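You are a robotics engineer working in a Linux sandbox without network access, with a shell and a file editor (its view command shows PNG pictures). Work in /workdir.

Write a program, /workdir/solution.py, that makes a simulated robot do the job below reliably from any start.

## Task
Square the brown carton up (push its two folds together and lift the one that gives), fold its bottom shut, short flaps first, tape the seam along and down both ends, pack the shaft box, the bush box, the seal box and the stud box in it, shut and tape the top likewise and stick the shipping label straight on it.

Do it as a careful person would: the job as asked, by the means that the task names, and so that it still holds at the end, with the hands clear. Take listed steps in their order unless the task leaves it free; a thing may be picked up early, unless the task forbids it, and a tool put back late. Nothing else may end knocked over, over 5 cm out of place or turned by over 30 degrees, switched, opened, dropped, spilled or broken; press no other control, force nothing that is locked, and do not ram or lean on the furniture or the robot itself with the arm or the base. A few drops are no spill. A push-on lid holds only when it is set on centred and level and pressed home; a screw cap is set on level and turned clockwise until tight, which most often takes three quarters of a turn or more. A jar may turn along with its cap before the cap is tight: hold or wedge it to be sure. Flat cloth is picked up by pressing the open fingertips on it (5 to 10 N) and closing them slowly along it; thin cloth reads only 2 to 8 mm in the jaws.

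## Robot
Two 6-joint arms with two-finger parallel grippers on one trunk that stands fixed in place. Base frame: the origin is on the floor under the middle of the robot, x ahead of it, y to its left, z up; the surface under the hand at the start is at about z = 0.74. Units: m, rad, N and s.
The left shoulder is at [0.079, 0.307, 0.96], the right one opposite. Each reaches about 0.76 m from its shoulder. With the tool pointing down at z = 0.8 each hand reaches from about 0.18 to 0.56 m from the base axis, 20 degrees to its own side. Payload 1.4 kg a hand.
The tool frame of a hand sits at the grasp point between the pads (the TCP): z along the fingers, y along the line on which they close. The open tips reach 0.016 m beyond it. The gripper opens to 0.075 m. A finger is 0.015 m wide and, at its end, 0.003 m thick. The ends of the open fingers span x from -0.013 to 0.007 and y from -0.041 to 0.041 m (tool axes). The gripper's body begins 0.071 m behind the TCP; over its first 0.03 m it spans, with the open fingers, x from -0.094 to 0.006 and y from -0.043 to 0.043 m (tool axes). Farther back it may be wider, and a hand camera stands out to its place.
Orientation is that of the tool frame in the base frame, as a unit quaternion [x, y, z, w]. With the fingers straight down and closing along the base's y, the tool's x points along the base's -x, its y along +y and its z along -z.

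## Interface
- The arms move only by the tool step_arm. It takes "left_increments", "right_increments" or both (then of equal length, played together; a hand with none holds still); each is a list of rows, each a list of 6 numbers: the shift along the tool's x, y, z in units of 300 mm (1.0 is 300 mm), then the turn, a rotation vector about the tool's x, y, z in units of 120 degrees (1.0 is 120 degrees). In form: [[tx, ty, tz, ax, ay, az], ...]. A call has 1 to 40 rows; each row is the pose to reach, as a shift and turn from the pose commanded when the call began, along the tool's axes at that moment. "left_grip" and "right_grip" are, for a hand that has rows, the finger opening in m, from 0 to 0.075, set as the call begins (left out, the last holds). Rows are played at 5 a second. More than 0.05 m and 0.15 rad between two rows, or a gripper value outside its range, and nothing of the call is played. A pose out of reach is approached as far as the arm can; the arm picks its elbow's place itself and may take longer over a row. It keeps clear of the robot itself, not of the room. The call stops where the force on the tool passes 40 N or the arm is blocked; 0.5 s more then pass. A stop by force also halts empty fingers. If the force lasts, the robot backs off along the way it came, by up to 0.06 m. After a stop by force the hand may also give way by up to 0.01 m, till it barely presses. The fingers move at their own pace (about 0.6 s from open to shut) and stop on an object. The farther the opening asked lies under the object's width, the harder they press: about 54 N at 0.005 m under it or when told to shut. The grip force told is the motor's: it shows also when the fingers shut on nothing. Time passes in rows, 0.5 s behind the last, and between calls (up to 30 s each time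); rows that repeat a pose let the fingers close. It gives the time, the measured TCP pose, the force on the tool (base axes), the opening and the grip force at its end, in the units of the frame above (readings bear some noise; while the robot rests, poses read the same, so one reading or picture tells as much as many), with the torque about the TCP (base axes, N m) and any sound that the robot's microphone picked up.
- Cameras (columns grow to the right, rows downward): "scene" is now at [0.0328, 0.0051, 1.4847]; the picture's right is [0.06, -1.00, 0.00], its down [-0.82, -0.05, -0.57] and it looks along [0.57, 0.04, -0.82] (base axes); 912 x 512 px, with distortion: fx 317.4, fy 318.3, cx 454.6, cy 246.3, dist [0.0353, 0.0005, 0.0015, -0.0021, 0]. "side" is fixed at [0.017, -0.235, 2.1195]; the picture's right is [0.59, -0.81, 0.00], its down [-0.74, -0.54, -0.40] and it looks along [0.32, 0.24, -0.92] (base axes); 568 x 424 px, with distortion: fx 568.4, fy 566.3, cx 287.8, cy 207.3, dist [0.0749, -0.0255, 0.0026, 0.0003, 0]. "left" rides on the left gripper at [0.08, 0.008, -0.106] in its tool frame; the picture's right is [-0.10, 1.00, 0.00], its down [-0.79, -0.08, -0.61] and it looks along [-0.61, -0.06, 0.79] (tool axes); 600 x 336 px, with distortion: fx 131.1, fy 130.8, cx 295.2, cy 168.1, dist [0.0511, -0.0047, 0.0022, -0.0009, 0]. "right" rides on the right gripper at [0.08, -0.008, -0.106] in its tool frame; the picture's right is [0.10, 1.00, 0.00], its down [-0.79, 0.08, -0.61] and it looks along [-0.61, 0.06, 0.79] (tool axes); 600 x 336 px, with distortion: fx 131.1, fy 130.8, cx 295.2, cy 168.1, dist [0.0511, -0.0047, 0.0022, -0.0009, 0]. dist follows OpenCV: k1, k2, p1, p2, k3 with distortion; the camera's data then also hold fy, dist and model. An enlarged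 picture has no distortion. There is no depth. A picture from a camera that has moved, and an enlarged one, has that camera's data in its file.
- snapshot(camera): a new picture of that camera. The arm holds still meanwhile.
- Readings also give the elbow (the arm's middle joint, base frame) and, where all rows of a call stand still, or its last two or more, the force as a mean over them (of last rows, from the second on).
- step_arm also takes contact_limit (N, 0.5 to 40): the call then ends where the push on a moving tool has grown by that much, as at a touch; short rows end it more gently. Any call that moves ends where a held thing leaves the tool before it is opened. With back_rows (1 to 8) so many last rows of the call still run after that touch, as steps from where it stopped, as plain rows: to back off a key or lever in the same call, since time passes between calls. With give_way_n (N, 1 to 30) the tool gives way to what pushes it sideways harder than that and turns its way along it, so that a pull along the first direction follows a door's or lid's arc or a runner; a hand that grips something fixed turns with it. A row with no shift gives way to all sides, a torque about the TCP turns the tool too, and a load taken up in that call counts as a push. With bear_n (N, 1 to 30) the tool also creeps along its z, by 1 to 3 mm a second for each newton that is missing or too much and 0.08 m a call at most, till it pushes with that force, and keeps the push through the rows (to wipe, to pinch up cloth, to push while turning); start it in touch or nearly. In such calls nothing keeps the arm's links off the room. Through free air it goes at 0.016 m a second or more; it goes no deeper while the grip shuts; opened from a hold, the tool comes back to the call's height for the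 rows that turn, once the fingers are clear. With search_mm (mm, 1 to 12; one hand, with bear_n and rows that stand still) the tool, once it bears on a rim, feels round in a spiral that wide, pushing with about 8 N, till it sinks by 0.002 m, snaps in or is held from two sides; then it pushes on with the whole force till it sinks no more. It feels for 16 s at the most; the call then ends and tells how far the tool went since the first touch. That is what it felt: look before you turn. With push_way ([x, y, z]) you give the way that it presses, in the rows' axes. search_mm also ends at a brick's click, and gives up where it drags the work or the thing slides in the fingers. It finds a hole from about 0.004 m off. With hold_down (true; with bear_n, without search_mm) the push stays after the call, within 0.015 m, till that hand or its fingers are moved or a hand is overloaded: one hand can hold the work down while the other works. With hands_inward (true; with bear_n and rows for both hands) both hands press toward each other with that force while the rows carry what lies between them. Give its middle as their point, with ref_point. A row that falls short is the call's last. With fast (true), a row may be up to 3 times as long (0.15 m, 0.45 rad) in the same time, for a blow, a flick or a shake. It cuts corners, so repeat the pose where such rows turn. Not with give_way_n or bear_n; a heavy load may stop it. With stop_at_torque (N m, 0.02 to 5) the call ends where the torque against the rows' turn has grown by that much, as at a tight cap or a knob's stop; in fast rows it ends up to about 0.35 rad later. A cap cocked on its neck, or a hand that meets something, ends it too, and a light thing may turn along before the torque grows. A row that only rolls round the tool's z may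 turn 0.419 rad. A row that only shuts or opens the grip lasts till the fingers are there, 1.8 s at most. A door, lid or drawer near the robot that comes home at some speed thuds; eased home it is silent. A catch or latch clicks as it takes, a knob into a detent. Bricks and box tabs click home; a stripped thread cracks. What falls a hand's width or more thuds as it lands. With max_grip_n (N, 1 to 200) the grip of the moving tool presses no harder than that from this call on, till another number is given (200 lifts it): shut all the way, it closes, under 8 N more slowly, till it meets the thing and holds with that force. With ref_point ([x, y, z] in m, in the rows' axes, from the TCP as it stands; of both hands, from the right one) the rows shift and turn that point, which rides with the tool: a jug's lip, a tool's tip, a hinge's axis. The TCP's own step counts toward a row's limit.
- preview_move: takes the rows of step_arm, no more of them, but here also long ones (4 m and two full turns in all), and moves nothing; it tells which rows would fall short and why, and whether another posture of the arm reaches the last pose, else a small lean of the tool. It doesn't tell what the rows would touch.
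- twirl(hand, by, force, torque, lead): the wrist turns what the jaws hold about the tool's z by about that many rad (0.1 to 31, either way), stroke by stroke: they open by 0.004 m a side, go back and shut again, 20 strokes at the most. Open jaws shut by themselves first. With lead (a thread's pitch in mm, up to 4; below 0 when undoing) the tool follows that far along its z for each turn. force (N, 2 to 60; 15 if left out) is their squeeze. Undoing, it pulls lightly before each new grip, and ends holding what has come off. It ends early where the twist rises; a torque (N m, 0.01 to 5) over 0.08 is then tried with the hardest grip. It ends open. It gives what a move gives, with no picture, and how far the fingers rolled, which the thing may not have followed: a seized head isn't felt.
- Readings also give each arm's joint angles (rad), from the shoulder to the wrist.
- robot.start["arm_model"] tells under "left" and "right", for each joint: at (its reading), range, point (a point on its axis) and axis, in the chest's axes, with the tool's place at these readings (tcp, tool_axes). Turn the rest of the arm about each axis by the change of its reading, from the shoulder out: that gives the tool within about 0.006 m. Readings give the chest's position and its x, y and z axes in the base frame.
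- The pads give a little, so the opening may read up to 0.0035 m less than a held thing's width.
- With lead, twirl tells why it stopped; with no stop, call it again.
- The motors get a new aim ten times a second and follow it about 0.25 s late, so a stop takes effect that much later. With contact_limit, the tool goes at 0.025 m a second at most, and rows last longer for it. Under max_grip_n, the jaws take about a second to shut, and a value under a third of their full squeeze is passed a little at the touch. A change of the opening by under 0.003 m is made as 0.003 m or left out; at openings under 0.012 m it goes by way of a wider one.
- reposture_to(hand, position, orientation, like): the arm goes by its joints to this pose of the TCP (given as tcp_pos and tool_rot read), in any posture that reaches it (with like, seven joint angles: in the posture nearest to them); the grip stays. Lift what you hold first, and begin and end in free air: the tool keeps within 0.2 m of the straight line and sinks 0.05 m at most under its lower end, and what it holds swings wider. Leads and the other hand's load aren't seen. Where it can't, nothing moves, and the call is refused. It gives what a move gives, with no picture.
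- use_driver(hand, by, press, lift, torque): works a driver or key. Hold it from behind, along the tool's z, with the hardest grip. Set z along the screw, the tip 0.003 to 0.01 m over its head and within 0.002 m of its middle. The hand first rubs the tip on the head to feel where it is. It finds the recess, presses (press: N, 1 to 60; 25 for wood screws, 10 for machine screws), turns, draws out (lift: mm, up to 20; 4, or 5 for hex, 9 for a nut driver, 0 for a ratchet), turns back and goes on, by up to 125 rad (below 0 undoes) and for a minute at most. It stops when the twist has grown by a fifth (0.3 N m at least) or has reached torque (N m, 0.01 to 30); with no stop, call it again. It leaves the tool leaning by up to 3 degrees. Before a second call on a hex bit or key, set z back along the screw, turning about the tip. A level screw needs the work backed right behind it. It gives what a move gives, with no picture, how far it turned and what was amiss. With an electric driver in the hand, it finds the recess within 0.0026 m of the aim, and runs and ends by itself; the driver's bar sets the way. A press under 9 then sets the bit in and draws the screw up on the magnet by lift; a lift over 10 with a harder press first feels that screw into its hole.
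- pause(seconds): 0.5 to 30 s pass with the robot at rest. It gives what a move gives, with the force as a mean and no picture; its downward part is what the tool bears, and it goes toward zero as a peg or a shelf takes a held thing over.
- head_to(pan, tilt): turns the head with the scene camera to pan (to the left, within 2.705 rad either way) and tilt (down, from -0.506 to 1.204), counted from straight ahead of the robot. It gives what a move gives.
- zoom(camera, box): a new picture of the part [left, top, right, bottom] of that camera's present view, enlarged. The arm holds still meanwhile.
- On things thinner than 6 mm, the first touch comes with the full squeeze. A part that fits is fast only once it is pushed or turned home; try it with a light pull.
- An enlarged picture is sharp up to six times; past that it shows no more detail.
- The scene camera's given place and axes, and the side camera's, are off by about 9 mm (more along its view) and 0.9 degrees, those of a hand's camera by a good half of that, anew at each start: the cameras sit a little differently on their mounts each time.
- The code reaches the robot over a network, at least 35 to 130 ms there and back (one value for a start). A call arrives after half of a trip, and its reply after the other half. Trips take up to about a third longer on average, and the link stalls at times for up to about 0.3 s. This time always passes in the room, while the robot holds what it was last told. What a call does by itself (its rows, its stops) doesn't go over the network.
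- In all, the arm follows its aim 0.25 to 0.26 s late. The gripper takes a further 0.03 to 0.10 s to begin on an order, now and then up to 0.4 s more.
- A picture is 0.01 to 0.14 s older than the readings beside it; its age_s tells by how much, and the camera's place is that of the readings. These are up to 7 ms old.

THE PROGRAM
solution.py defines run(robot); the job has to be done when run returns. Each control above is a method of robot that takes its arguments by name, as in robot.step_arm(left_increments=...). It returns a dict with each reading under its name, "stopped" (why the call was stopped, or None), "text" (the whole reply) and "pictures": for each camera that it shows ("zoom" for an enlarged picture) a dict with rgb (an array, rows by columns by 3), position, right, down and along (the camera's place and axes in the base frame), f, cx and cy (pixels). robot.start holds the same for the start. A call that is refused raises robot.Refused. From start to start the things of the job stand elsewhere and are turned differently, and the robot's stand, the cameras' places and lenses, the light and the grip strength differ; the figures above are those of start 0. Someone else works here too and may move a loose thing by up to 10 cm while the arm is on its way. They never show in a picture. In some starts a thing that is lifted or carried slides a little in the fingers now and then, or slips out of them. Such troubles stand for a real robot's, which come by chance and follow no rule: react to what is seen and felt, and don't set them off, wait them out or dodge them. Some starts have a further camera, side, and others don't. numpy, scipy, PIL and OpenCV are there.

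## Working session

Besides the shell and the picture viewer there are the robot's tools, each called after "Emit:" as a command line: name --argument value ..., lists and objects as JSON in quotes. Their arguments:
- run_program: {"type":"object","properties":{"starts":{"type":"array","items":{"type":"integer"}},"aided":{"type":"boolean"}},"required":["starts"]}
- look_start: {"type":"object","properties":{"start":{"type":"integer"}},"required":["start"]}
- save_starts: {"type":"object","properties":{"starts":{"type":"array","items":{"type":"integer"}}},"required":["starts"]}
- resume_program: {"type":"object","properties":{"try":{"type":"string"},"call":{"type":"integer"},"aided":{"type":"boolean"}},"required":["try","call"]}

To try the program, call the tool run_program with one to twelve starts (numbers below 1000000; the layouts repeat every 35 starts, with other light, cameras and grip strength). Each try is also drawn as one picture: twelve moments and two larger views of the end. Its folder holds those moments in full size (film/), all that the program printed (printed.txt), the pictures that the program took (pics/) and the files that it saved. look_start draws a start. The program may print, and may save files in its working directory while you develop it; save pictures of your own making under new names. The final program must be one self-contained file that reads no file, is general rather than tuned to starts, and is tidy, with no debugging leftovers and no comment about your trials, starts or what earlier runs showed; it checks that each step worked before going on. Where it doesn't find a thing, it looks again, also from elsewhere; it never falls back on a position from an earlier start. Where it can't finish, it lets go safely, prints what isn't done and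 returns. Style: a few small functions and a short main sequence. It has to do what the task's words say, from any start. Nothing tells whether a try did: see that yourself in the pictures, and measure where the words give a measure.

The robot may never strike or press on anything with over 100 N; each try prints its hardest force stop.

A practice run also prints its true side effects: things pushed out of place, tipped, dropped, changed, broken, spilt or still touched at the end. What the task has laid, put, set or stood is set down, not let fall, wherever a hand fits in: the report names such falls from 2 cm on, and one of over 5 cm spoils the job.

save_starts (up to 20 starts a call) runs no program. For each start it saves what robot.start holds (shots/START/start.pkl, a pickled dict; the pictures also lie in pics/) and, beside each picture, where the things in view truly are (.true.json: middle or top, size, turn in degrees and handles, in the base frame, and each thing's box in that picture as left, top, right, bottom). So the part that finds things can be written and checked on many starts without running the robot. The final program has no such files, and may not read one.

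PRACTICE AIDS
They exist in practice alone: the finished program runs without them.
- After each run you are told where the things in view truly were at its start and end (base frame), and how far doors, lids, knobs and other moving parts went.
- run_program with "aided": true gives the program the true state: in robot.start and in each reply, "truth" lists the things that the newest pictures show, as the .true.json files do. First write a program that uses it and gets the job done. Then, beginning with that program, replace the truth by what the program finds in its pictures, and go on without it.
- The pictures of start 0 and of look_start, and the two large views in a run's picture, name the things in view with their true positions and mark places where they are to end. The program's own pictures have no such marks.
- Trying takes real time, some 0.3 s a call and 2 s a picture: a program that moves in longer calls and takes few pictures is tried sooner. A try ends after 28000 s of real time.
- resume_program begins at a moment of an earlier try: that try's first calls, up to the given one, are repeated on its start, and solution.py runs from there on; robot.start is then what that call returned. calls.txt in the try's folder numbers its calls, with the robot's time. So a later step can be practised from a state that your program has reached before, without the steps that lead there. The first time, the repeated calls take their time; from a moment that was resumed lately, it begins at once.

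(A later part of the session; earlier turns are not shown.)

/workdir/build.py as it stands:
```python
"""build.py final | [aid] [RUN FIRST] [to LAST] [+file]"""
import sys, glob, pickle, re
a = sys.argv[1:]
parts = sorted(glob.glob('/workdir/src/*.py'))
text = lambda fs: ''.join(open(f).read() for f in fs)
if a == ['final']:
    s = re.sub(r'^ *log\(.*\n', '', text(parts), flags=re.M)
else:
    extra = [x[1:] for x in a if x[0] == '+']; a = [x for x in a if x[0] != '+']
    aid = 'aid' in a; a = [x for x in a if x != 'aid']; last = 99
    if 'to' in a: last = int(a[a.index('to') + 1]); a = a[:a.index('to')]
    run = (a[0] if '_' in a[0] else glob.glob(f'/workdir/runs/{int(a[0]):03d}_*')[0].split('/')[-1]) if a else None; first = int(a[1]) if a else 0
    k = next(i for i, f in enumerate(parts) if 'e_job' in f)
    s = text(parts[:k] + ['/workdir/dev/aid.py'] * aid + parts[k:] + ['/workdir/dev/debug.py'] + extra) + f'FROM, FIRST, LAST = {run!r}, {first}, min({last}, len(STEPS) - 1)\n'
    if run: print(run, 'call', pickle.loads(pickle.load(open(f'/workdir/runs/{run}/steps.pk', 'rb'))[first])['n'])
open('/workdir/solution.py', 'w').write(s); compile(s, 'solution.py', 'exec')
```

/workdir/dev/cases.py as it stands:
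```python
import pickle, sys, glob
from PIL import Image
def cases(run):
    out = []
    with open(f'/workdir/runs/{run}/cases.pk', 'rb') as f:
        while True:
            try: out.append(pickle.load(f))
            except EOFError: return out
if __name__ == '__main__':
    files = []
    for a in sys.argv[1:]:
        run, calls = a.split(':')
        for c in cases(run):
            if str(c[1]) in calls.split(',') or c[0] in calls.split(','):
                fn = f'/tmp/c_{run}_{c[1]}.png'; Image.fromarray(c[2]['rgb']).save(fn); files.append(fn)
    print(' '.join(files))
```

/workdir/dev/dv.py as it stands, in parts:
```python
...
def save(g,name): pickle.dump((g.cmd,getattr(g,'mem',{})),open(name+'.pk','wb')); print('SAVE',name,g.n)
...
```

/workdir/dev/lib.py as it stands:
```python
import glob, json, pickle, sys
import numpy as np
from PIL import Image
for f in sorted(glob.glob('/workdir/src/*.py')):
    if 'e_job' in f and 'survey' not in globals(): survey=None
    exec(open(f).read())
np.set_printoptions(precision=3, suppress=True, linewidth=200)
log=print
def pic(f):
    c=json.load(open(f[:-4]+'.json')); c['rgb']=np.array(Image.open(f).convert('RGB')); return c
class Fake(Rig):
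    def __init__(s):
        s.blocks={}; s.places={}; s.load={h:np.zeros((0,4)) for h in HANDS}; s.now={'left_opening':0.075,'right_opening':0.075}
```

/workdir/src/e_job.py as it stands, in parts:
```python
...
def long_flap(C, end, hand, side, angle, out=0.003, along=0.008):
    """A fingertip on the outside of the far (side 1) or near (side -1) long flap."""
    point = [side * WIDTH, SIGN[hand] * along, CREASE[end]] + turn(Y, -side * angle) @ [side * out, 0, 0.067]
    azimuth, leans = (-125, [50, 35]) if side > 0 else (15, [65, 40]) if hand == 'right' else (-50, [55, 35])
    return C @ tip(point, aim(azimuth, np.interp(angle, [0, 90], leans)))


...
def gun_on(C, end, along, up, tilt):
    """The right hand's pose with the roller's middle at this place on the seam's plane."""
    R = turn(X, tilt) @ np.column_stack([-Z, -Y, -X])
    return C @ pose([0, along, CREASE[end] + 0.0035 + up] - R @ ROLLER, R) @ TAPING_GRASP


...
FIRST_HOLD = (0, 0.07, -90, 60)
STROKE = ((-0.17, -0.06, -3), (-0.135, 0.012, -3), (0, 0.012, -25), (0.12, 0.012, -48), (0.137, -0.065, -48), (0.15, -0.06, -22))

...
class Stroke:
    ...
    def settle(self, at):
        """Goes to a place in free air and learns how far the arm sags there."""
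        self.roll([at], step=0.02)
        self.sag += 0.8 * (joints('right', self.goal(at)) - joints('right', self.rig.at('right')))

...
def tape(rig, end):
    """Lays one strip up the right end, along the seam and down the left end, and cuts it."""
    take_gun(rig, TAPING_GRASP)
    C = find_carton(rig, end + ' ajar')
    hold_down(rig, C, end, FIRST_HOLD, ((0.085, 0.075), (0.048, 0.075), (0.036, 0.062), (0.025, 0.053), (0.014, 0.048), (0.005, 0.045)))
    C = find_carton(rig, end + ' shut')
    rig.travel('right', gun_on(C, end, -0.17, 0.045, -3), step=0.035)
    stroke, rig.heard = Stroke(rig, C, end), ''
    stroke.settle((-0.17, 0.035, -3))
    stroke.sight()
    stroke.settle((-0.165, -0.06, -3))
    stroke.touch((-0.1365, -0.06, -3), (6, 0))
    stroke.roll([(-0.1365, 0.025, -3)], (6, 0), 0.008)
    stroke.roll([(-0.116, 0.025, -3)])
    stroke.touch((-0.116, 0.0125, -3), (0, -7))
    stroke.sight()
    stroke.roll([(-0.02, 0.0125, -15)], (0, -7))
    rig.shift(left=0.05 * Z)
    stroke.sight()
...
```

```bash
cd /workdir && python3 - <<'E'
s=open('src/e_job.py').read()
s=s.replace("(-125, [50, 35]) if side > 0 else (15, [65, 40]) if","(-115, [55, 50]) if side > 0 else (20, [65, 50]) if")
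s=s.replace("STROKE = ((-0.17, -0.06, -3), (-0.135, 0.012, -3), (0, 0.012, -25), (0.12, 0.012, -48), (0.137, -0.065, -48), (0.15, -0.06, -22))",
"STROKE = ((-0.165, -0.06, -3), (-0.162, 0.035, -3), (0, 0.012, -25), (0.12, 0.012, -48), (0.137, -0.065, -48), (0.15, -0.06, -22))")
s=s.replace("gun_on(C, end, -0.17, 0.045, -3)","gun_on(C, end, -0.15, 0.05, -3)").replace("stroke.settle((-0.17, 0.035, -3))","stroke.settle((-0.16, 0.03, -3))").replace("stroke.settle((-0.165, -0.06, -3))","stroke.settle((-0.163, -0.06, -3))")
open('src/e_job.py','w').write(s)
E
(python3 dev/dry.py 1 17 3 & python3 dev/dry.py 1 17 1; wait) 2>&1 | cut -c1-420; python3 build.py aid; cat dev/all.sh; (cp -r src /tmp/src_a; nohup sh dev/all.sh 1 17 > /tmp/all.txt 2>&1 &)
```

```text
1 t 959 cpu 33 {'gun': 6, 'drag': 3, 'stud': 2, 'seal': 2, 'slid': 1, 'bush': 2, 'swin': 2, 'shaf': 1} (0.46,0.03,5) (0.45,0.00,0) (0.45,0.00,0) (0.51,-0.03,55)  
3 t 941 cpu 35 {'gun': 6, 'drag': 3, 'stud': 2, 'swin': 2, 'slid': 2, 'shaf': 1, 'bush': 1, 'seal': 1} (0.42,0.15,11) (0.45,0.00,0) (0.45,0.00,0) (0.48,-0.03,55)  l stud box -0.007 slide_box<pull_box; arms 0.004 roll<tape
#!/bin/bash
# all.sh noise last
cd /workdir; export OMP_NUM_THREADS=1 OPENBLAS_NUM_THREADS=1
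python3 dev/dry.py $1 $2 $(seq 0 2 34) > /tmp/d1.txt 2>&1 &
python3 dev/dry.py $1 $2 $(seq 1 2 33) > /tmp/d2.txt 2>&1; wait; cat /tmp/d1.txt /tmp/d2.txt | sort -n | sed "s/[{}']//g; s/<<lambda>//g; s/<<module>//g" | cut -c1-260
```

Emit:
run_program --starts '[14,19,3,1,25]' --aided true

```text
start 14: the program ran to its end; ended at 431 s after 187 calls; force stops 0; side effects: spares carton right bottom is still touched; sp gun is still touched; spares carton left bottom is still touched; spares carton front bottom is still touched; picture: runs/072_start14/film.png
truly, at the start (base frame, m): shaft box middle [0.576, 0.382, 0.765], turned -171.0 degrees; brown carton inside top [0.401, 0.21, 0.828], turned -117.0 degrees; bush box middle [0.375, 0.497, 0.757], turned 113.0 degrees; seal box middle [0.524, 0.498, 0.753], turned -69.0 degrees; stud box middle [0.381, 0.392, 0.754], turned -59.0 degrees; shipping label middle [0.299, -0.366, 0.815], turned -81.0 degrees; brown carton back bottom flap middle [0.279, 0.082, 0.752], turned to 0.0 degrees (shut 90.0, open 0.0); brown carton back wall middle [0.363, 0.039, 0.752], turned to 178.0 degrees (shut 90.0, open 0.0); brown carton back top flap middle [0.446, -0.004, 0.752], turned to 0.0 degrees (shut 90.0, open 0.0); brown carton left bottom flap middle [0.377, 0.262, 0.749], turned to 0.0 degrees (shut 90.0, open 0.0); brown carton front bottom flap middle [0.357, 0.233, 0.742], turned to 0.0 degrees (shut 90.0, open 0.0); red tape gun middle [0.444, -0.16, 0.769], turned -6.0 degrees; brown carton left wall middle [0.457, 0.221, 0.749], turned to 2.0 degrees (shut 90.0, open 0.0); brown carton front top flap middle [0.524, 0.147, 0.742], turned to 0.0 degrees (shut 90.0, open 0.0); brown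 carton left top flap middle [0.537, 0.18, 0.749], turned to 0.0 degrees (shut 90.0, open 0.0); label feeder middle [0.325, -0.362, 0.777], turned -81.0 degrees
truly, at the end (base frame, m): brown carton middle [0.491, -0.466, 0.925], turned 176.0 degrees; shaft box middle [0.576, 0.382, 0.765], turned -171.0 degrees; brown carton inside top [0.486, -0.556, 0.962], turned 176.0 degrees; bush box middle [0.375, 0.497, 0.757], turned 113.0 degrees; seal box middle [0.524, 0.498, 0.753], turned -69.0 degrees; stud box middle [0.421, 0.425, 0.754], turned 28.0 degrees; shipping label middle [0.299, -0.366, 0.815], turned -81.0 degrees; brown carton left bottom flap middle [0.568, -0.559, 0.934], turned to 125.6 degrees (shut 90.0, open 0.0); brown carton left wall middle [0.601, -0.561, 0.91], turned to 87.5 degrees (shut 90.0, open 0.0); brown carton back wall middle [0.469, -0.637, 0.91], turned to 92.5 degrees (shut 90.0, open 0.0); brown carton front bottom flap middle [0.496, -0.474, 1.018], turned to -1.2 degrees (shut 90.0, open 0.0); brown carton left top flap middle [0.596, -0.552, 0.821], turned to 0.5 degrees (shut 90.0, open 0.0); brown carton back bottom flap middle [0.474, -0.647, 1.003], turned to -1.3 degrees (shut 90.0, open 0.0); brown carton front top flap middle [0.486, -0.457, 0.832], turned to 0.1 degrees (shut 90.0, open 0.0); red tape gun middle [0.465, -0.555, 0.828], turned -168.0 degrees; brown carton back top flap middle [0.465, -0.625, 0.817], turned to 4.2 degrees (shut 90.0, open 0.0)
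truly, parts that move: brown carton back bottom flap turns from 90 (shut) to 0 (open) degrees: 0 at the start, -1.3 to 2.5 on the way, -1.3 at the end; brown carton back wall turns from 90 (shut) to 0 (open) degrees: 178 at the start, 45 to 178 on the way, 92.5 at the end; brown carton back top flap turns from 90 (shut) to 0 (open) degrees: 0 at the start, -6.9 to 14.8 on the way, 4.2 at the end; brown carton left bottom flap turns from 90 (shut) to 0 (open) degrees: 0 at the start, 0 to 136.2 on the way, 125.6 at the end; brown carton front bottom flap turns from 90 (shut) to 0 (open) degrees: 0 at the start, -4.6 to 6 on the way, -1.2 at the end; brown carton left wall turns from 90 (shut) to 0 (open) degrees: 2 at the start, 2 to 135 on the way, 87.5 at the end; brown carton front top flap turns from 90 (shut) to 0 (open) degrees: 0 at the start, -7.9 to 5.5 on the way, 0.1 at the end; brown carton left top flap turns from 90 (shut) to 0 (open) degrees: 0 at the start, -0.3 to 3.4 on the way, 0.5 at the end

start 19: the program ran to its end; ended at 1180 s after 638 calls; force stops 7, the hardest at 46 N; side effects: sp bushes was dropped, not set down; bush box was let fall 14 cm into its place; picture: runs/072_start19/film.png
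truly, at the start (base frame, m): brown carton middle [0.409, 0.086, 0.742], turned -83.0 degrees; shaft box middle [0.605, 0.214, 0.765], turned 2.0 degrees; brown carton inside top [0.364, 0.08, 0.828], turned -83.0 degrees; bush box middle [0.577, 0.379, 0.757], turned -39.0 degrees; seal box middle [0.347, 0.277, 0.753], turned -97.0 degrees; stud box middle [0.424, 0.415, 0.754], turned -112.0 degrees; shipping label middle [0.495, -0.45, 0.815], turned -90.0 degrees; brown carton back bottom flap middle [0.336, -0.095, 0.752], turned to 0.0 degrees (shut 90.0, open 0.0); brown carton front bottom flap middle [0.315, 0.074, 0.742], turned to 0.0 degrees (shut 90.0, open 0.0); brown carton back wall middle [0.43, -0.083, 0.752], turned to 178.0 degrees (shut 90.0, open 0.0); brown carton left bottom flap middle [0.315, 0.109, 0.749], turned to 0.0 degrees (shut 90.0, open 0.0); brown carton left wall middle [0.404, 0.12, 0.749], turned to 2.0 degrees (shut 90.0, open 0.0); brown carton back top flap middle [0.523, -0.071, 0.752], turned to 0.0 degrees (shut 90.0, open 0.0); red tape gun middle [0.41, -0.273, 0.769], turned -10.0 degrees; brown carton front top flap middle [0.502, 0.097, 0.742], turned to 0.0 degrees (shut 90.0, open 0.0); brown carton left top flap middle [0.493, 0.132, 0.749], turned to 0.0 degrees (shut 90.0, open 0.0)
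truly, at the end (base frame, m): brown carton middle [0.454, -0.032, 0.742], turned -155.0 degrees; shaft box middle [0.633, 0.007, 0.766], turned -135.0 degrees; brown carton inside top [0.435, 0.008, 0.828], turned -155.0 degrees; bush box middle [0.534, -0.19, 0.757], turned -51.0 degrees; seal box middle [0.653, 0.103, 0.753], turned -147.0 degrees; stud box middle [0.252, -0.237, 0.754], turned 147.0 degrees; shipping label middle [0.495, -0.45, 0.815], turned -90.0 degrees; brown carton back wall middle [0.459, -0.03, 0.915], turned to 88.3 degrees (shut 90.0, open 0.0); brown carton back bottom flap middle [0.426, 0.039, 0.881], turned to 53.2 degrees (shut 90.0, open 0.0); brown carton left bottom flap middle [0.508, 0.045, 0.83], turned to 89.3 degrees (shut 90.0, open 0.0); brown carton back top flap middle [0.495, -0.107, 0.889], turned to 38.0 degrees (shut 90.0, open 0.0); brown carton front bottom flap middle [0.417, 0.048, 0.763], turned to 29.5 degrees (shut 90.0, open 0.0); brown carton right bottom flap middle [0.365, -0.021, 0.827], turned to 88.1 degrees (shut 90.0, open 0.0); brown carton left wall middle [0.567, 0.02, 0.829], turned to 91.7 degrees (shut 90.0, open 0.0); brown carton right wall middle [0.346, -0.083, 0.829], turned to 91.7 degrees (shut 90.0, open 0.0); brown carton left top flap middle [0.606, -0.061, 0.829], turned to -1.3 degrees (shut 90.0, open 0.0)
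truly, parts that move: brown carton back bottom flap turns from 90 (shut) to 0 (open) degrees: 0 at the start, -1.2 to 90.3 on the way, 53.2 at the end; brown carton front bottom flap turns from 90 (shut) to 0 (open) degrees: 0 at the start, 0 to 56.9 on the way, 29.5 at the end; brown carton back wall turns from 90 (shut) to 0 (open) degrees: 178 at the start, 45 to 178 on the way, 88.3 at the end; brown carton left bottom flap turns from 90 (shut) to 0 (open) degrees: 0 at the start, 0 to 152.3 on the way, 89.3 at the end; brown carton left wall turns from 90 (shut) to 0 (open) degrees: 2 at the start, 2 to 135 on the way, 91.7 at the end; brown carton back top flap turns from 90 (shut) to 0 (open) degrees: 0 at the start, -0.4 to 71.4 on the way, 38 at the end; brown carton front top flap turns from 90 (shut) to 0 (open) degrees: 0 at the start, -2.1 to 8.7 on the way, 1 at the end; brown carton left top flap turns from 90 (shut) to 0 (open) degrees: 0 at the start, -3.8 to 2 on the way, -1.3 at the end

start 3: the program ran to its end; ended at 426 s after 186 calls; force stops 0; side effects: none; picture: runs/072_start3/film.png
truly, at the start (base frame, m): brown carton middle [0.436, 0.145, 0.742], turned -78.0 degrees; shaft box middle [0.618, 0.419, 0.765], turned 118.0 degrees; brown carton inside top [0.392, 0.136, 0.828], turned -78.0 degrees; bush box middle [0.628, 0.264, 0.757], turned 91.0 degrees; seal box middle [0.397, 0.472, 0.753], turned -53.0 degrees; stud box middle [0.478, 0.339, 0.754], turned -141.0 degrees; shipping label middle [0.476, -0.45, 0.815], turned -97.0 degrees; brown carton back bottom flap middle [0.379, -0.04, 0.752], turned to 0.0 degrees (shut 90.0, open 0.0); brown carton front bottom flap middle [0.344, 0.126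, 0.742], turned to 0.0 degrees (shut 90.0, open 0.0); brown carton left bottom flap middle [0.34, 0.161, 0.749], turned to 0.0 degrees (shut 90.0, open 0.0); brown carton back wall middle [0.471, -0.021, 0.752], turned to 178.0 degrees (shut 90.0, open 0.0); brown carton left wall middle [0.428, 0.18, 0.749], turned to 2.0 degrees (shut 90.0, open 0.0); brown carton back top flap middle [0.563, -0.001, 0.752], turned to 0.0 degrees (shut 90.0, open 0.0); red tape gun middle [0.466, -0.233, 0.769], turned 4.0 degrees; brown carton front top flap middle [0.527, 0.165, 0.742], turned to 0.0 degrees (shut 90.0, open 0.0); brown carton left top flap middle [0.516, 0.198, 0.749], turned to 0.0 degrees (shut 90.0, open 0.0)
truly, at the end (base frame, m): brown carton middle [0.308, 0.308, 0.864], turned -19.0 degrees; shaft box middle [0.618, 0.419, 0.765], turned 118.0 degrees; brown carton inside top [0.404, 0.322, 0.862], turned -19.0 degrees; bush box middle [0.628, 0.264, 0.757], turned 91.0 degrees; seal box middle [0.402, 0.455, 0.753], turned -55.0 degrees; stud box middle [0.547, 0.377, 0.754], turned 121.0 degrees; shipping label middle [0.476, -0.45, 0.815], turned -97.0 degrees; red tape gun middle [0.339, -0.608, 0.769], turned 94.0 degrees; label feeder middle [0.502, -0.453, 0.777], turned -97.0 degrees; brown carton front bottom flap middle [0.35, 0.391, 0.863], turned to 17.4 degrees (shut 90.0, open 0.0); brown carton right bottom flap middle [0.408, 0.325, 0.942], turned to 87.6 degrees (shut 90.0, open 0.0); brown carton right wall middle [0.392, 0.279, 0.985], turned to 88.9 degrees (shut 90.0, open 0.0); brown carton left bottom flap middle [0.404, 0.328, 0.785], turned to 86.0 degrees (shut 90.0, open 0.0); brown carton back bottom flap middle [0.491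, 0.343, 0.864], turned to 15.9 degrees (shut 90.0, open 0.0); brown carton front top flap middle [0.278, 0.219, 0.864], turned to 0.9 degrees (shut 90.0, open 0.0)
truly, parts that move: brown carton back bottom flap turns from 90 (shut) to 0 (open) degrees: 0 at the start, -0.9 to 49.1 on the way, 15.9 at the end; brown carton front bottom flap turns from 90 (shut) to 0 (open) degrees: 0 at the start, 0 to 46.5 on the way, 17.4 at the end; brown carton left bottom flap turns from 90 (shut) to 0 (open) degrees: 0 at the start, 0 to 144.3 on the way, 86 at the end; brown carton back wall turns from 90 (shut) to 0 (open) degrees: 178 at the start, 45.5 to 178 on the way, 91.1 at the end; brown carton left wall turns from 90 (shut) to 0 (open) degrees: 2 at the start, 2 to 134.5 on the way, 88.2 at the end; brown carton back top flap turns from 90 (shut) to 0 (open) degrees: 0 at the start, -1 to 4.5 on the way, 1.3 at the end; brown carton front top flap turns from 90 (shut) to 0 (open) degrees: 0 at the start, -1.5 to 8.1 on the way, 0.9 at the end; brown carton left top flap turns from 90 (shut) to 0 (open) degrees: 0 at the start, 0 to 2.8 on the way, 1.2 at the end

start 1: the program ran to its end; ended at 226 s after 119 calls; force stops 0; side effects: none; picture: runs/072_start1/film.png
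truly, at the start (base frame, m): shaft box middle [0.628, 0.256, 0.765], turned 17.0 degrees; brown carton inside top [0.418, 0.046, 0.828], turned -92.0 degrees; bush box middle [0.725, 0.146, 0.757], turned -41.0 degrees; seal box middle [0.431, 0.351, 0.753], turned 72.0 degrees; stud box middle [0.412, 0.238, 0.754], turned 120.0 degrees; shipping label middle [0.54, -0.516, 0.815], turned -76.0 degrees; brown carton back bottom flap middle [0.363, -0.122, 0.752], turned to 0.0 degrees (shut 90.0, open 0.0); brown carton back wall middle [0.457, -0.125, 0.752], turned to 178.0 degrees (shut 90.0, open 0.0); brown carton left bottom flap middle [0.374, 0.083, 0.749], turned to 0.0 degrees (shut 90.0, open 0.0); brown carton front bottom flap middle [0.369, 0.048, 0.742], turned to 0.0 degrees (shut 90.0, open 0.0); brown carton left wall middle [0.464, 0.08, 0.749], turned to 2.0 degrees (shut 90.0, open 0.0); brown carton back top flap middle [0.55, -0.128, 0.752], turned to 0.0 degrees (shut 90.0, open 0.0); brown carton left top flap middle [0.553, 0.077, 0.749], turned to 0.0 degrees (shut 90.0, open 0.0); brown carton front top flap middle [0.556, 0.042, 0.742], turned to 0.0 degrees (shut 90.0, open 0.0); red tape gun middle [0.53, -0.33, 0.769], turned 7.0 degrees
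truly, at the end (base frame, m): brown carton middle [0.459, 0.023, 0.742], turned -86.0 degrees; shaft box middle [0.628, 0.256, 0.765], turned 17.0 degrees; brown carton inside top [0.414, 0.019, 0.828], turned -86.0 degrees; bush box middle [0.726, 0.146, 0.757], turned -41.0 degrees; seal box middle [0.43, 0.374, 0.753], turned -1.0 degrees; stud box middle [0.349, 0.345, 0.754], turned 90.0 degrees; shipping label middle [0.54, -0.516, 0.815], turned -76.0 degrees; brown carton left top flap middle [0.546, 0.065, 0.749], turned to 0.0 degrees (shut 90.0, open 0.0); brown carton front top flap middle [0.552, 0.03, 0.742], turned to 0.0 degrees (shut 90.0, open 0.0); spares carton leaflet middle [0.891, 0.018, 0.873], turned -90.0 degrees; brown carton left wall middle [0.456, 0.058, 0.749], turned to 2.0 degrees (shut 90.0, open 0.0); red tape gun middle [0.365, -0.567, 0.769], turned 73.0 degrees; brown carton back top flap middle [0.565, -0.14, 0.752], turned to 0.0 degrees (shut 90.0, open 0.0); brown carton left bottom flap middle [0.367, 0.051, 0.749], turned to 0.0 degrees (shut 90.0, open 0.0); brown carton front bottom flap middle [0.365, 0.016, 0.742], turned to 0.0 degrees (shut 90.0, open 0.0); brown carton right top flap middle [0.564, -0.175, 0.745], turned to 0.0 degrees (shut 90.0, open 0.0)
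truly, parts that move: brown carton back bottom flap turns from 90 (shut) to 0 (open) degrees: 0 at the start, 0 to 0.4 on the way, 0.3 at the end; brown carton back wall turns from 90 (shut) to 0 (open) degrees: 178 at the start, 178 to 178 on the way, 178 at the end; brown carton left bottom flap turns from 90 (shut) to 0 (open) degrees: 0 at the start, 0 to 0 on the way, 0 at the end; brown carton front bottom flap turns from 90 (shut) to 0 (open) degrees: 0 at the start, 0 to 0 on the way, 0 at the end; brown carton left wall turns from 90 (shut) to 0 (open) degrees: 2 at the start, 2 to 2 on the way, 2 at the end; brown carton back top flap turns from 90 (shut) to 0 (open) degrees: 0 at the start, 0 to 0 on the way, 0 at the end; brown carton left top flap turns from 90 (shut) to 0 (open) degrees: 0 at the start, 0 to 0 on the way, 0 at the end; brown carton front top flap turns from 90 (shut) to 0 (open) degrees: 0 at the start, 0 to 0 on the way, 0 at the end

start 25: the program ran to its end; ended at 271 s after 151 calls; force stops 0; side effects: none; picture: runs/072_start25/film.png
truly, at the start (base frame, m): brown carton middle [0.394, 0.114, 0.742], turned -89.0 degrees; shaft box middle [0.53, 0.38, 0.765], turned 103.0 degrees; brown carton inside top [0.35, 0.113, 0.828], turned -89.0 degrees; bush box middle [0.416, 0.335, 0.757], turned 81.0 degrees; seal box middle [0.228, 0.384, 0.753], turned -143.0 degrees; stud box middle [0.368, 0.455, 0.754], turned -50.0 degrees; shipping label middle [0.344, -0.486, 0.815], turned -102.0 degrees; brown carton back bottom flap middle [0.304, -0.058, 0.752], turned to 0.0 degrees (shut 90.0, open 0.0); brown carton back wall middle [0.398, -0.056, 0.752], turned to 178.0 degrees (shut 90.0,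 open 0.0); brown carton front bottom flap middle [0.3, 0.112, 0.742], turned to 0.0 degrees (shut 90.0, open 0.0); brown carton left bottom flap middle [0.303, 0.147, 0.749], turned to 0.0 degrees (shut 90.0, open 0.0); brown carton back top flap middle [0.492, -0.054, 0.752], turned to 0.0 degrees (shut 90.0, open 0.0); brown carton left wall middle [0.393, 0.149, 0.749], turned to 2.0 degrees (shut 90.0, open 0.0); brown carton front top flap middle [0.488, 0.116, 0.742], turned to 0.0 degrees (shut 90.0, open 0.0); red tape gun middle [0.444, -0.251, 0.769], turned 19.0 degrees; brown carton left top flap middle [0.483, 0.151, 0.749], turned to 0.0 degrees (shut 90.0, open 0.0)
truly, at the end (base frame, m): brown carton middle [0.38, 0.372, 0.742], turned -95.0 degrees; shaft box middle [0.504, 0.529, 0.765], turned 86.0 degrees; brown carton inside top [0.336, 0.375, 0.828], turned -95.0 degrees; bush box middle [0.508, 0.6, 0.757], turned -4.0 degrees; seal box middle [0.205, 0.42, 0.753], turned -127.0 degrees; stud box middle [0.352, 0.51, 0.754], turned -4.0 degrees; shipping label middle [0.344, -0.486, 0.815], turned -102.0 degrees; brown carton left wall middle [0.383, 0.407, 0.749], turned to 2.0 degrees (shut 90.0, open 0.0); brown carton left bottom flap middle [0.293, 0.414, 0.748], turned to 0.3 degrees (shut 90.0, open 0.0); brown carton left top flap middle [0.472, 0.4, 0.748], turned to 0.3 degrees (shut 90.0, open 0.0); brown carton front bottom flap middle [0.286, 0.379, 0.742], turned to 0.0 degrees (shut 90.0, open 0.0); brown carton front top flap middle [0.474, 0.364, 0.742], turned to 0.0 degrees (shut 90.0, open 0.0); brown carton right wall middle [0.364, 0.167, 0.745], turned to 2.0 degrees (shut 90.0, open 0.0); brown carton right top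 flap middle [0.453, 0.16, 0.745], turned to 0.1 degrees (shut 90.0, open 0.0); brown carton right bottom flap middle [0.274, 0.174, 0.745], turned to 0.0 degrees (shut 90.0, open 0.0); brown carton back wall middle [0.367, 0.202, 0.752], turned to 178.0 degrees (shut 90.0, open 0.0)
truly, parts that move: brown carton back bottom flap turns from 90 (shut) to 0 (open) degrees: 0 at the start, 0 to 0.4 on the way, 0.3 at the end; brown carton back wall turns from 90 (shut) to 0 (open) degrees: 178 at the start, 178 to 178 on the way, 178 at the end; brown carton front bottom flap turns from 90 (shut) to 0 (open) degrees: 0 at the start, 0 to 0.1 on the way, 0 at the end; brown carton left bottom flap turns from 90 (shut) to 0 (open) degrees: 0 at the start, 0 to 0.3 on the way, 0.3 at the end; brown carton back top flap turns from 90 (shut) to 0 (open) degrees: 0 at the start, 0 to 0.3 on the way, 0 at the end; brown carton left wall turns from 90 (shut) to 0 (open) degrees: 2 at the start, 2 to 2 on the way, 2 at the end; brown carton front top flap turns from 90 (shut) to 0 (open) degrees: 0 at the start, 0 to 0 on the way, 0 at the end; brown carton left top flap turns from 90 (shut) to 0 (open) degrees: 0 at the start, 0 to 0.4 on the way, 0.3 at the end
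```

```bash
cd /workdir; f(){ sed -n "/== $2/,/== $3/p" runs/072_start$1/o.txt | sed 's/np.float64//g; s/array//g; s/  */ /g' | cut -c1-190 | head -$4; }; echo "### 14"; f 14 3 6 32; echo "### 3"; f 3 3 8 42; echo "### 19"; f 19 4 8 22; echo "### 25"; f 25 3 4 16
```

```text
### 14
== 3 squaring the carton: call 52 t 108 cpu 11 real 463
carton flat [0.433 0.024] 0.748 3.4 bw=178
hover 0.0056900974233027295 -0.0006000000000000432 0.7397596435913092
crack 9.7 -8.2
crack 27.2 -10.8
cracked True 4.3
lift 11 9.7 [ 0.001 -0.001 0.005] [ 0. -0.002 0.001] 0.376
lift 16 12.8 [ 0.001 -0.003 -0. ] [ 0.002 -0.001 0.001] 0.376
lift 22 18.5 [ 0.001 -0.005 -0.001] [ 0.002 -0. 0.001] 0.376
lift 30 27.2 [ 0.003 -0.005 0.002] [0.002 0.001 0.001] 0.371
lift 45 43.0 [ 0.004 -0.006 0.005] [0.002 0.001 0. ] 0.358
lift 75 69.8 [ 0.004 -0.007 0.006] [ 0.002 0.002 -0. ] 0.323
 STOP 74 stopped in row 5 (right hand): the held thing left the tool; the commanded pose is now the measured []
lift 105 108.0 [-0.001 0.011 0.011] [0.003 0.001 0.001] 0.247
lift 120 123.5 [-0.002 0.012 0.01 ] [0.003 0.001 0.001] 0.209
lift 130 135.0 [-0.003 0.007 0.01 ] [0.003 0.001 0.001] 0.188
square 93.7
== 4 turning it bottom up: call 81 t 191 cpu 11 real 846
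carton lying [0.429 0.031] 0.827 0.6 bw=86 lw=94 rw=94
turn 1 0.005807746593201557 {'right': -75, 'left': -60}
 turning (([0.003, 0.004, 0.114]), 90, 'axis', ([-1. , -0.03, 0.01]), [([ 0.003, 0.124, -0.006]), ([ 0.011, -0.126, -0.004])])
 turning (([0.003, 0.004, 0.19 ]), 88, 'axis', ([-0.645, -0.042, 0.763]), [([ 0. , 0.123, -0.002]), ([ 0.007, -0.124, -0.013])])
 turning (([0.002, 0.005, 0.166]), 88, 'axis', ([-0.011, -0.009, 1. ]), [([-0.001, 0.124, -0. ]), ([-0.002, -0.125, -0.013])])
 turning (([0.002, 0.005, 0.138]), 88, 'axis', ([-0.001, -0.01 , 1. ]), [([-0.001, 0.124, 0. ]), ([-0.004, -0.125, -0.013])])
== 5 folding the short bottom flaps: call 93 t 214 cpu 12 real 947
carton bottom open [0.482 0.035] 0.876 4.9 bw=91 lw=89 rw=89
== 6 folding the long bottom flaps: call 99 t 269 cpu 12 real 1110
### 3
== 3 squaring the carton: call 52 t 106 cpu 12 real 449
carton flat [0.427 0.142] 0.748 12.1 bw=178
hover 0.002790097423302716 -0.0009000000000000102 0.740416070129434
crack 10.2 -7.3
crack 28.8 -11.3
cracked True 5.9
lift 11 16.3 [0.003 0.009 0.017] [-0.002 -0.007 0.001] 0.364
lift 16 20.1 [0.003 0.008 0.013] [-0.003 -0.006 0.001] 0.363
lift 22 25.4 [0.002 0.007 0.01 ] [-0.003 -0.005 0.001] 0.361
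lift 30 33.6 [0.001 0.007 0.01 ] [-0.002 -0.004 0.001] 0.357
lift 45 40.1 [ 0.004 -0.004 0.003] [-0.003 -0.004 0.001] 0.35
lift 75 48.9 [ 0.017 -0.026 0.009] [-0.003 -0. 0.001] 0.342
 STOP 74 stopped in row 5 (right hand): the held thing left the tool; the commanded pose is now the measured []
lift 105 107.5 [-0.005 0.008 0.003] [-0.002 0.001 0.003] 0.242
lift 120 122.4 [-0.006 0.008 0.004] [-0.002 0.001 0.003] 0.206
lift 130 133.7 [-0.007 0.005 0.005] [-0.001 0.001 0.003] 0.184
square 92.4
== 4 turning it bottom up: call 81 t 189 cpu 12 real 822
carton lying [0.427 0.158] 0.828 11.5 bw=88 lw=92 rw=92
turn 1 0.009848170182269446 {'right': -75, 'left': -60}
 turning (([-0.002, 0. , 0.111]), 90, 'axis', ([-1. , -0.01, 0.02]), [([ 0.004, 0.121, -0.005]), ([ 0.002, -0.118, -0.006])])
 turning (([-0.004, 0.001, 0.181]), 90, 'axis', ([-0.663, -0.021, 0.748]), [([-0. , 0.121, -0.007]), ([ 0.001, -0.119, -0.011])])
 turning (([-0.008, -0.001, 0.158]), 88, 'axis', ([-0.06 , 0.01 , 0.998]), [([-0.005, 0.121, -0.007]), ([-0.002, -0.12 , -0.004])])
 turning (([-0.008, -0.001, 0.136]), 88, 'axis', ([0., 0., 1.]), [([-0.003, 0.121, 0.002]), ([-0.001, -0.12 , 0.003])])
== 5 folding the short bottom flaps: call 93 t 211 cpu 13 real 907
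carton bottom open [ 0.442 -0.001] 0.876 0.8 bw=92 lw=88 rw=88
== 6 folding the long bottom flaps: call 99 t 266 cpu 13 real 1070
carton bottom open [ 0.441 -0. ] 0.876 0.8 bw=92 lbf=88 lw=88 rbf=90
carton bottom open [ 0.476 -0.031] 0.876 53.4 bw=92 lbf=88 lw=88 rbf=89 rw=88
long 1 bbf=20 bw=92 fbf=44 lbf=89 lw=88 rbf=89 rw=88 [([ 0.358, -4.461, -2.315]), ([ 3.051, 4.567, -13.457])]
== 7 taping the bottom: call 128 t 318 cpu 14 real 1261
gun [0.34, -0.605, 0.769] 91.0 0
carton bottom ajar [0.51 0.01] 0.876 55.8 bbf=20 bw=92 fbf=23 lbf=89 lw=88 rbf=89 rw=88
hold -0.0817379862162716 [ 0.257 -0.097 -5.14 ] bbf=20 bw=92 fbf=21 lbf=137 lw=88 rbf=89
carton bottom shut [0.432 0.072] 0.877 66.3 bbf=20 bw=92 fbf=21 lbf=137 lw=88 rbf=89
roll (-0.16, 0.03, -3) (0, 0) true [4, -165, 27] read [2, -161, 31] box [-1, 0] [0. 0. 0.] 
roll (-0.163, -0.06, -3) (0, 0) true [-1, -166, -56] read [-2, -162, -53] box [-1, 0] [2.09 0. 0. ] 
roll (-0.1365, -0.06, -3) (6, 0) true [-15, -87, -81] read [-13, -80, -75] box [3, 51] [2.09 0. 0. ] 
roll (-0.1365, -0.06, -3) (6, 0) true [-13, -84, -80] read [-11, -76, -75] box [2, 53] [ 2.09 -25. 0. ] 
roll (-0.1365, 0.025, -3) (6, 0) true [-6, -60, 7] read [-6, -53, 13] box [2, 54] [ 2.09 -25. 0. ] 
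roll (-0.116, 0.025, -3) (0, 0) true [0, -96, 15] read [-1, -91, 20] box [2, 54] [ 2.09 -25. 0. ] 
roll (-0.116, 0.0125, -3) (0, -7) true [-29, -83, -44] read [-27, -76, -40] box [2, 54] [ 2.09 -25. 0. ] 
### 19
== 4 turning it bottom up: call 80 t 178 cpu 9 real 810
carton lying [0.4 0.075] 0.827 10.4 bw=86 lw=94 rw=94
turn 1 0.007420993481819172 {'right': -75, 'left': -60}
 turning (([-0. , 0.001, 0.112]), 91, 'axis', ([-1. , 0.021, 0.01 ]), [([ 0.007, 0.123, -0.004]), ([ 0.003, -0.124, -0.005])])
 turning (([-0.004, 0.003, 0.188]), 93, 'axis', ([-0.602, -0.021, 0.798]), [([ 0.002, 0.123, -0.004]), ([ 0.001, -0.122, -0.009])])
 turning (([-0.004, 0.005, 0.167]), 93, 'axis', ([ 0.05 , -0.07 , 0.996]), [([-0.001, 0.123, -0.002]), ([-0.004, -0.12 , -0.009])])
 turning (([-0.003, 0.004, 0.141]), 93, 'axis', ([ 0. , -0.04 , 0.999]), [([-0.002, 0.123, -0.001]), ([-0.003, -0.12 , -0.001])])
== 5 folding the short bottom flaps: call 92 t 201 cpu 10 real 917
carton bottom open [0.446 0.004] 0.876 -4.5 bw=88 lw=92 rw=92
== 6 folding the long bottom flaps: call 98 t 256 cpu 10 real 1103
carton bottom open [0.446 0.004] 0.876 -4.2 bw=88 lbf=93 lw=92 rbf=89
carton bottom open [ 0.438 -0.035] 0.876 59.8 bw=92 lbf=93 lw=88 rbf=89 rw=88
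carton bottom open [ 0.422 -0.027] 0.876 44.0 bw=92 lbf=93 lw=88 rbf=89 rw=88
long 1 bbf=78 btf=13 bw=90 fbf=57 ftf=-2 lbf=93 lw=90 rbf=89 rw=90 [([ 5.089, -6.046, -11.86 ]), ([ 3.453, 2.613, -12.09 ])]
== 7 taping the bottom: call 140 t 323 cpu 11 real 1360
gun [0.363, -0.593, 0.769] 178.0 0
carton bottom ajar [0.453 0.009] 0.876 42.0 bbf=38 bw=91 fbf=32 lbf=93 lw=89 rbf=89 rw=89
 STOP 154 stopped in row 9 (left hand): the arm was blocked (hand on something outside); the commanded pose is []
hold 0.02784633075005172 [0. 0. 0.] bbf=63 bw=92 fbf=32 lbf=93 lw=88 rbf=90
carton bottom shut [ 0.443 -0.002] 0.876 43.6 bbf=63 bw=92 fbf=32 lbf=93 lw=88 rbf=90
roll (-0.16, 0.03, -3) (0, 0) true [-2, -147, 39] read [4, -161, 32] box [0, 0] [0. 0. 0.] 
roll (-0.163, -0.06, -3) (0, 0) true [0, -149, -48] read [5, -163, -56] box [0, 0] [-5.747 0. 0. ] 
### 25
== 3 squaring the carton: call 62 t 121 cpu 11 real 538
carton flat [0.399 0.13 ] 0.746 9.2 
hover 0.001290097423302659 -0.00019999999999997624 0.7452892146482749
crack 2.0 -82.5
crack 2.0 -19.6
cracked True 2.0
lift 11 2.0 [-0.023 0.054 0.029] [-0.004 -0.05 0.025] 0.27
lift 16 2.0 [-0.019 0.047 0.02 ] [-0.005 -0.045 0.02 ] 0.282
lift 22 2.0 [-0.018 0.039 0.014] [-0.004 -0.034 0.015] 0.297
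lift 30 2.0 [-0.012 0.028 0.008] [-0.004 -0.025 0.008] 0.313
lift 45 2.0 [-0.01 0.019 0.002] [-0.004 -0.022 0.009] 0.307
carton flat [0.389 0.187] 0.748 7.5 bw=178
hover 0.0038294372515228475 -0.00040000000000006523 0.7460103773254949
crack 2.0 -85.6
crack 2.0 -16.6
cracked True 2.0
```

```bash
cd /workdir && sed -n '/== 6/,$p' runs/072_start14/o.txt | cut -c1-150 | head -5; ls runs/072_start25/film runs/072_start3/film runs/072_start14/film | tr '\n' ' '; python3 -c "
exec(open('dev/cases.py').read().split('if __name')[0])
for r in ('072_start14','072_start3'): print([(c[0],c[1]) for c in cases(r) if c[1]>80])"; python3 - <<'E'
from PIL import Image
import glob
def crop(f,box,s=2):
    im=Image.open(f).convert('RGB').crop(box); return im.resize((im.width*s,im.height*s),Image.LANCZOS)
fs=sorted(glob.glob('runs/072_start25/film/*'))[5:8]+sorted(glob.glob('runs/072_start1/film/*'))[7:10]+sorted(glob.glob('runs/072_start3/film/*'))[8:10]+sorted(glob.glob('runs/072_start14/film/*'))[8:9]
print(fs, Image.open(fs[0]).size)
W=Image.new('RGB',(1680,1080))
for i,f in enumerate(fs): W.paste(crop(f,(140,50,420,230)),(i%3*560,i//3*360))
W.save('v/a.png')
E
```

```text
== 6 folding the long bottom flaps: call 99 t 269 cpu 12 real 1110
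carton bottom open [0.478 0.102] 0.876 4.6 bw=91 lbf=80 lw=89 rbf=19 rw=89
carton bottom open [ 0.417 -0.028] 0.876 52.8 bw=92 lbf=80 lw=88 rbf=19 rw=88
long 1 btf=6 bw=92 fbf=3 ftf=-8 lbf=80 lw=88 rbf=19 rw=88 [array([  0.284, -25.072, -16.084]), array([ 11.886,  22.502, -19.541])]
== 7 taping the bottom: call 128 t 318 cpu 12 real 1320
runs/072_start14/film: 00_0s.png 01_16s.png 02_49s.png 03_69s.png 04_94s.png 05_115s.png 06_144s.png 07_194s.png 08_266s.png 09_316s.png 10_391s.png 11_431s.png  runs/072_start25/film: 00_0s.png 01_16s.png 02_34s.png 03_61s.png 04_85s.png 05_104s.png 06_125s.png 07_149s.png 08_180s.png 09_213s.png 10_249s.png 11_271s.png  runs/072_start3/film: 00_0s.png 01_16s.png 02_48s.png 03_75s.png 04_97s.png 05_117s.png 06_147s.png 07_205s.png 08_262s.png 09_315s.png 10_392s.png 11_426s.png [('lying', 82), ('bottom open', 94), ('bottom open', 101), ('bottom open', 114), ('gun', 129), ('bottom ajar', 135), ('bottom shut', 143), ('roller', 146), ('roller', 154), ('roller', 157), ('roller', 164), ('taped', 176), ('bottom shut', 186)]
[('lying', 82), ('bottom open', 94), ('bottom open', 101), ('bottom open', 114), ('gun', 129), ('bottom ajar', 135), ('bottom shut', 143), ('roller', 146), ('roller', 154), ('roller', 157), ('roller', 165), ('taped', 176), ('bottom shut', 185)]
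['runs/072_start25/film/05_104s.png', 'runs/072_start25/film/06_125s.png', 'runs/072_start25/film/07_149s.png', 'runs/072_start1/film/07_124s.png', 'runs/072_start1/film/08_151s.png', 'runs/072_start1/film/09_183s.png', 'runs/072_start3/film/08_262s.png', 'runs/072_start3/film/09_315s.png', 'runs/072_start14/film/08_266s.png'] (640, 400)
```

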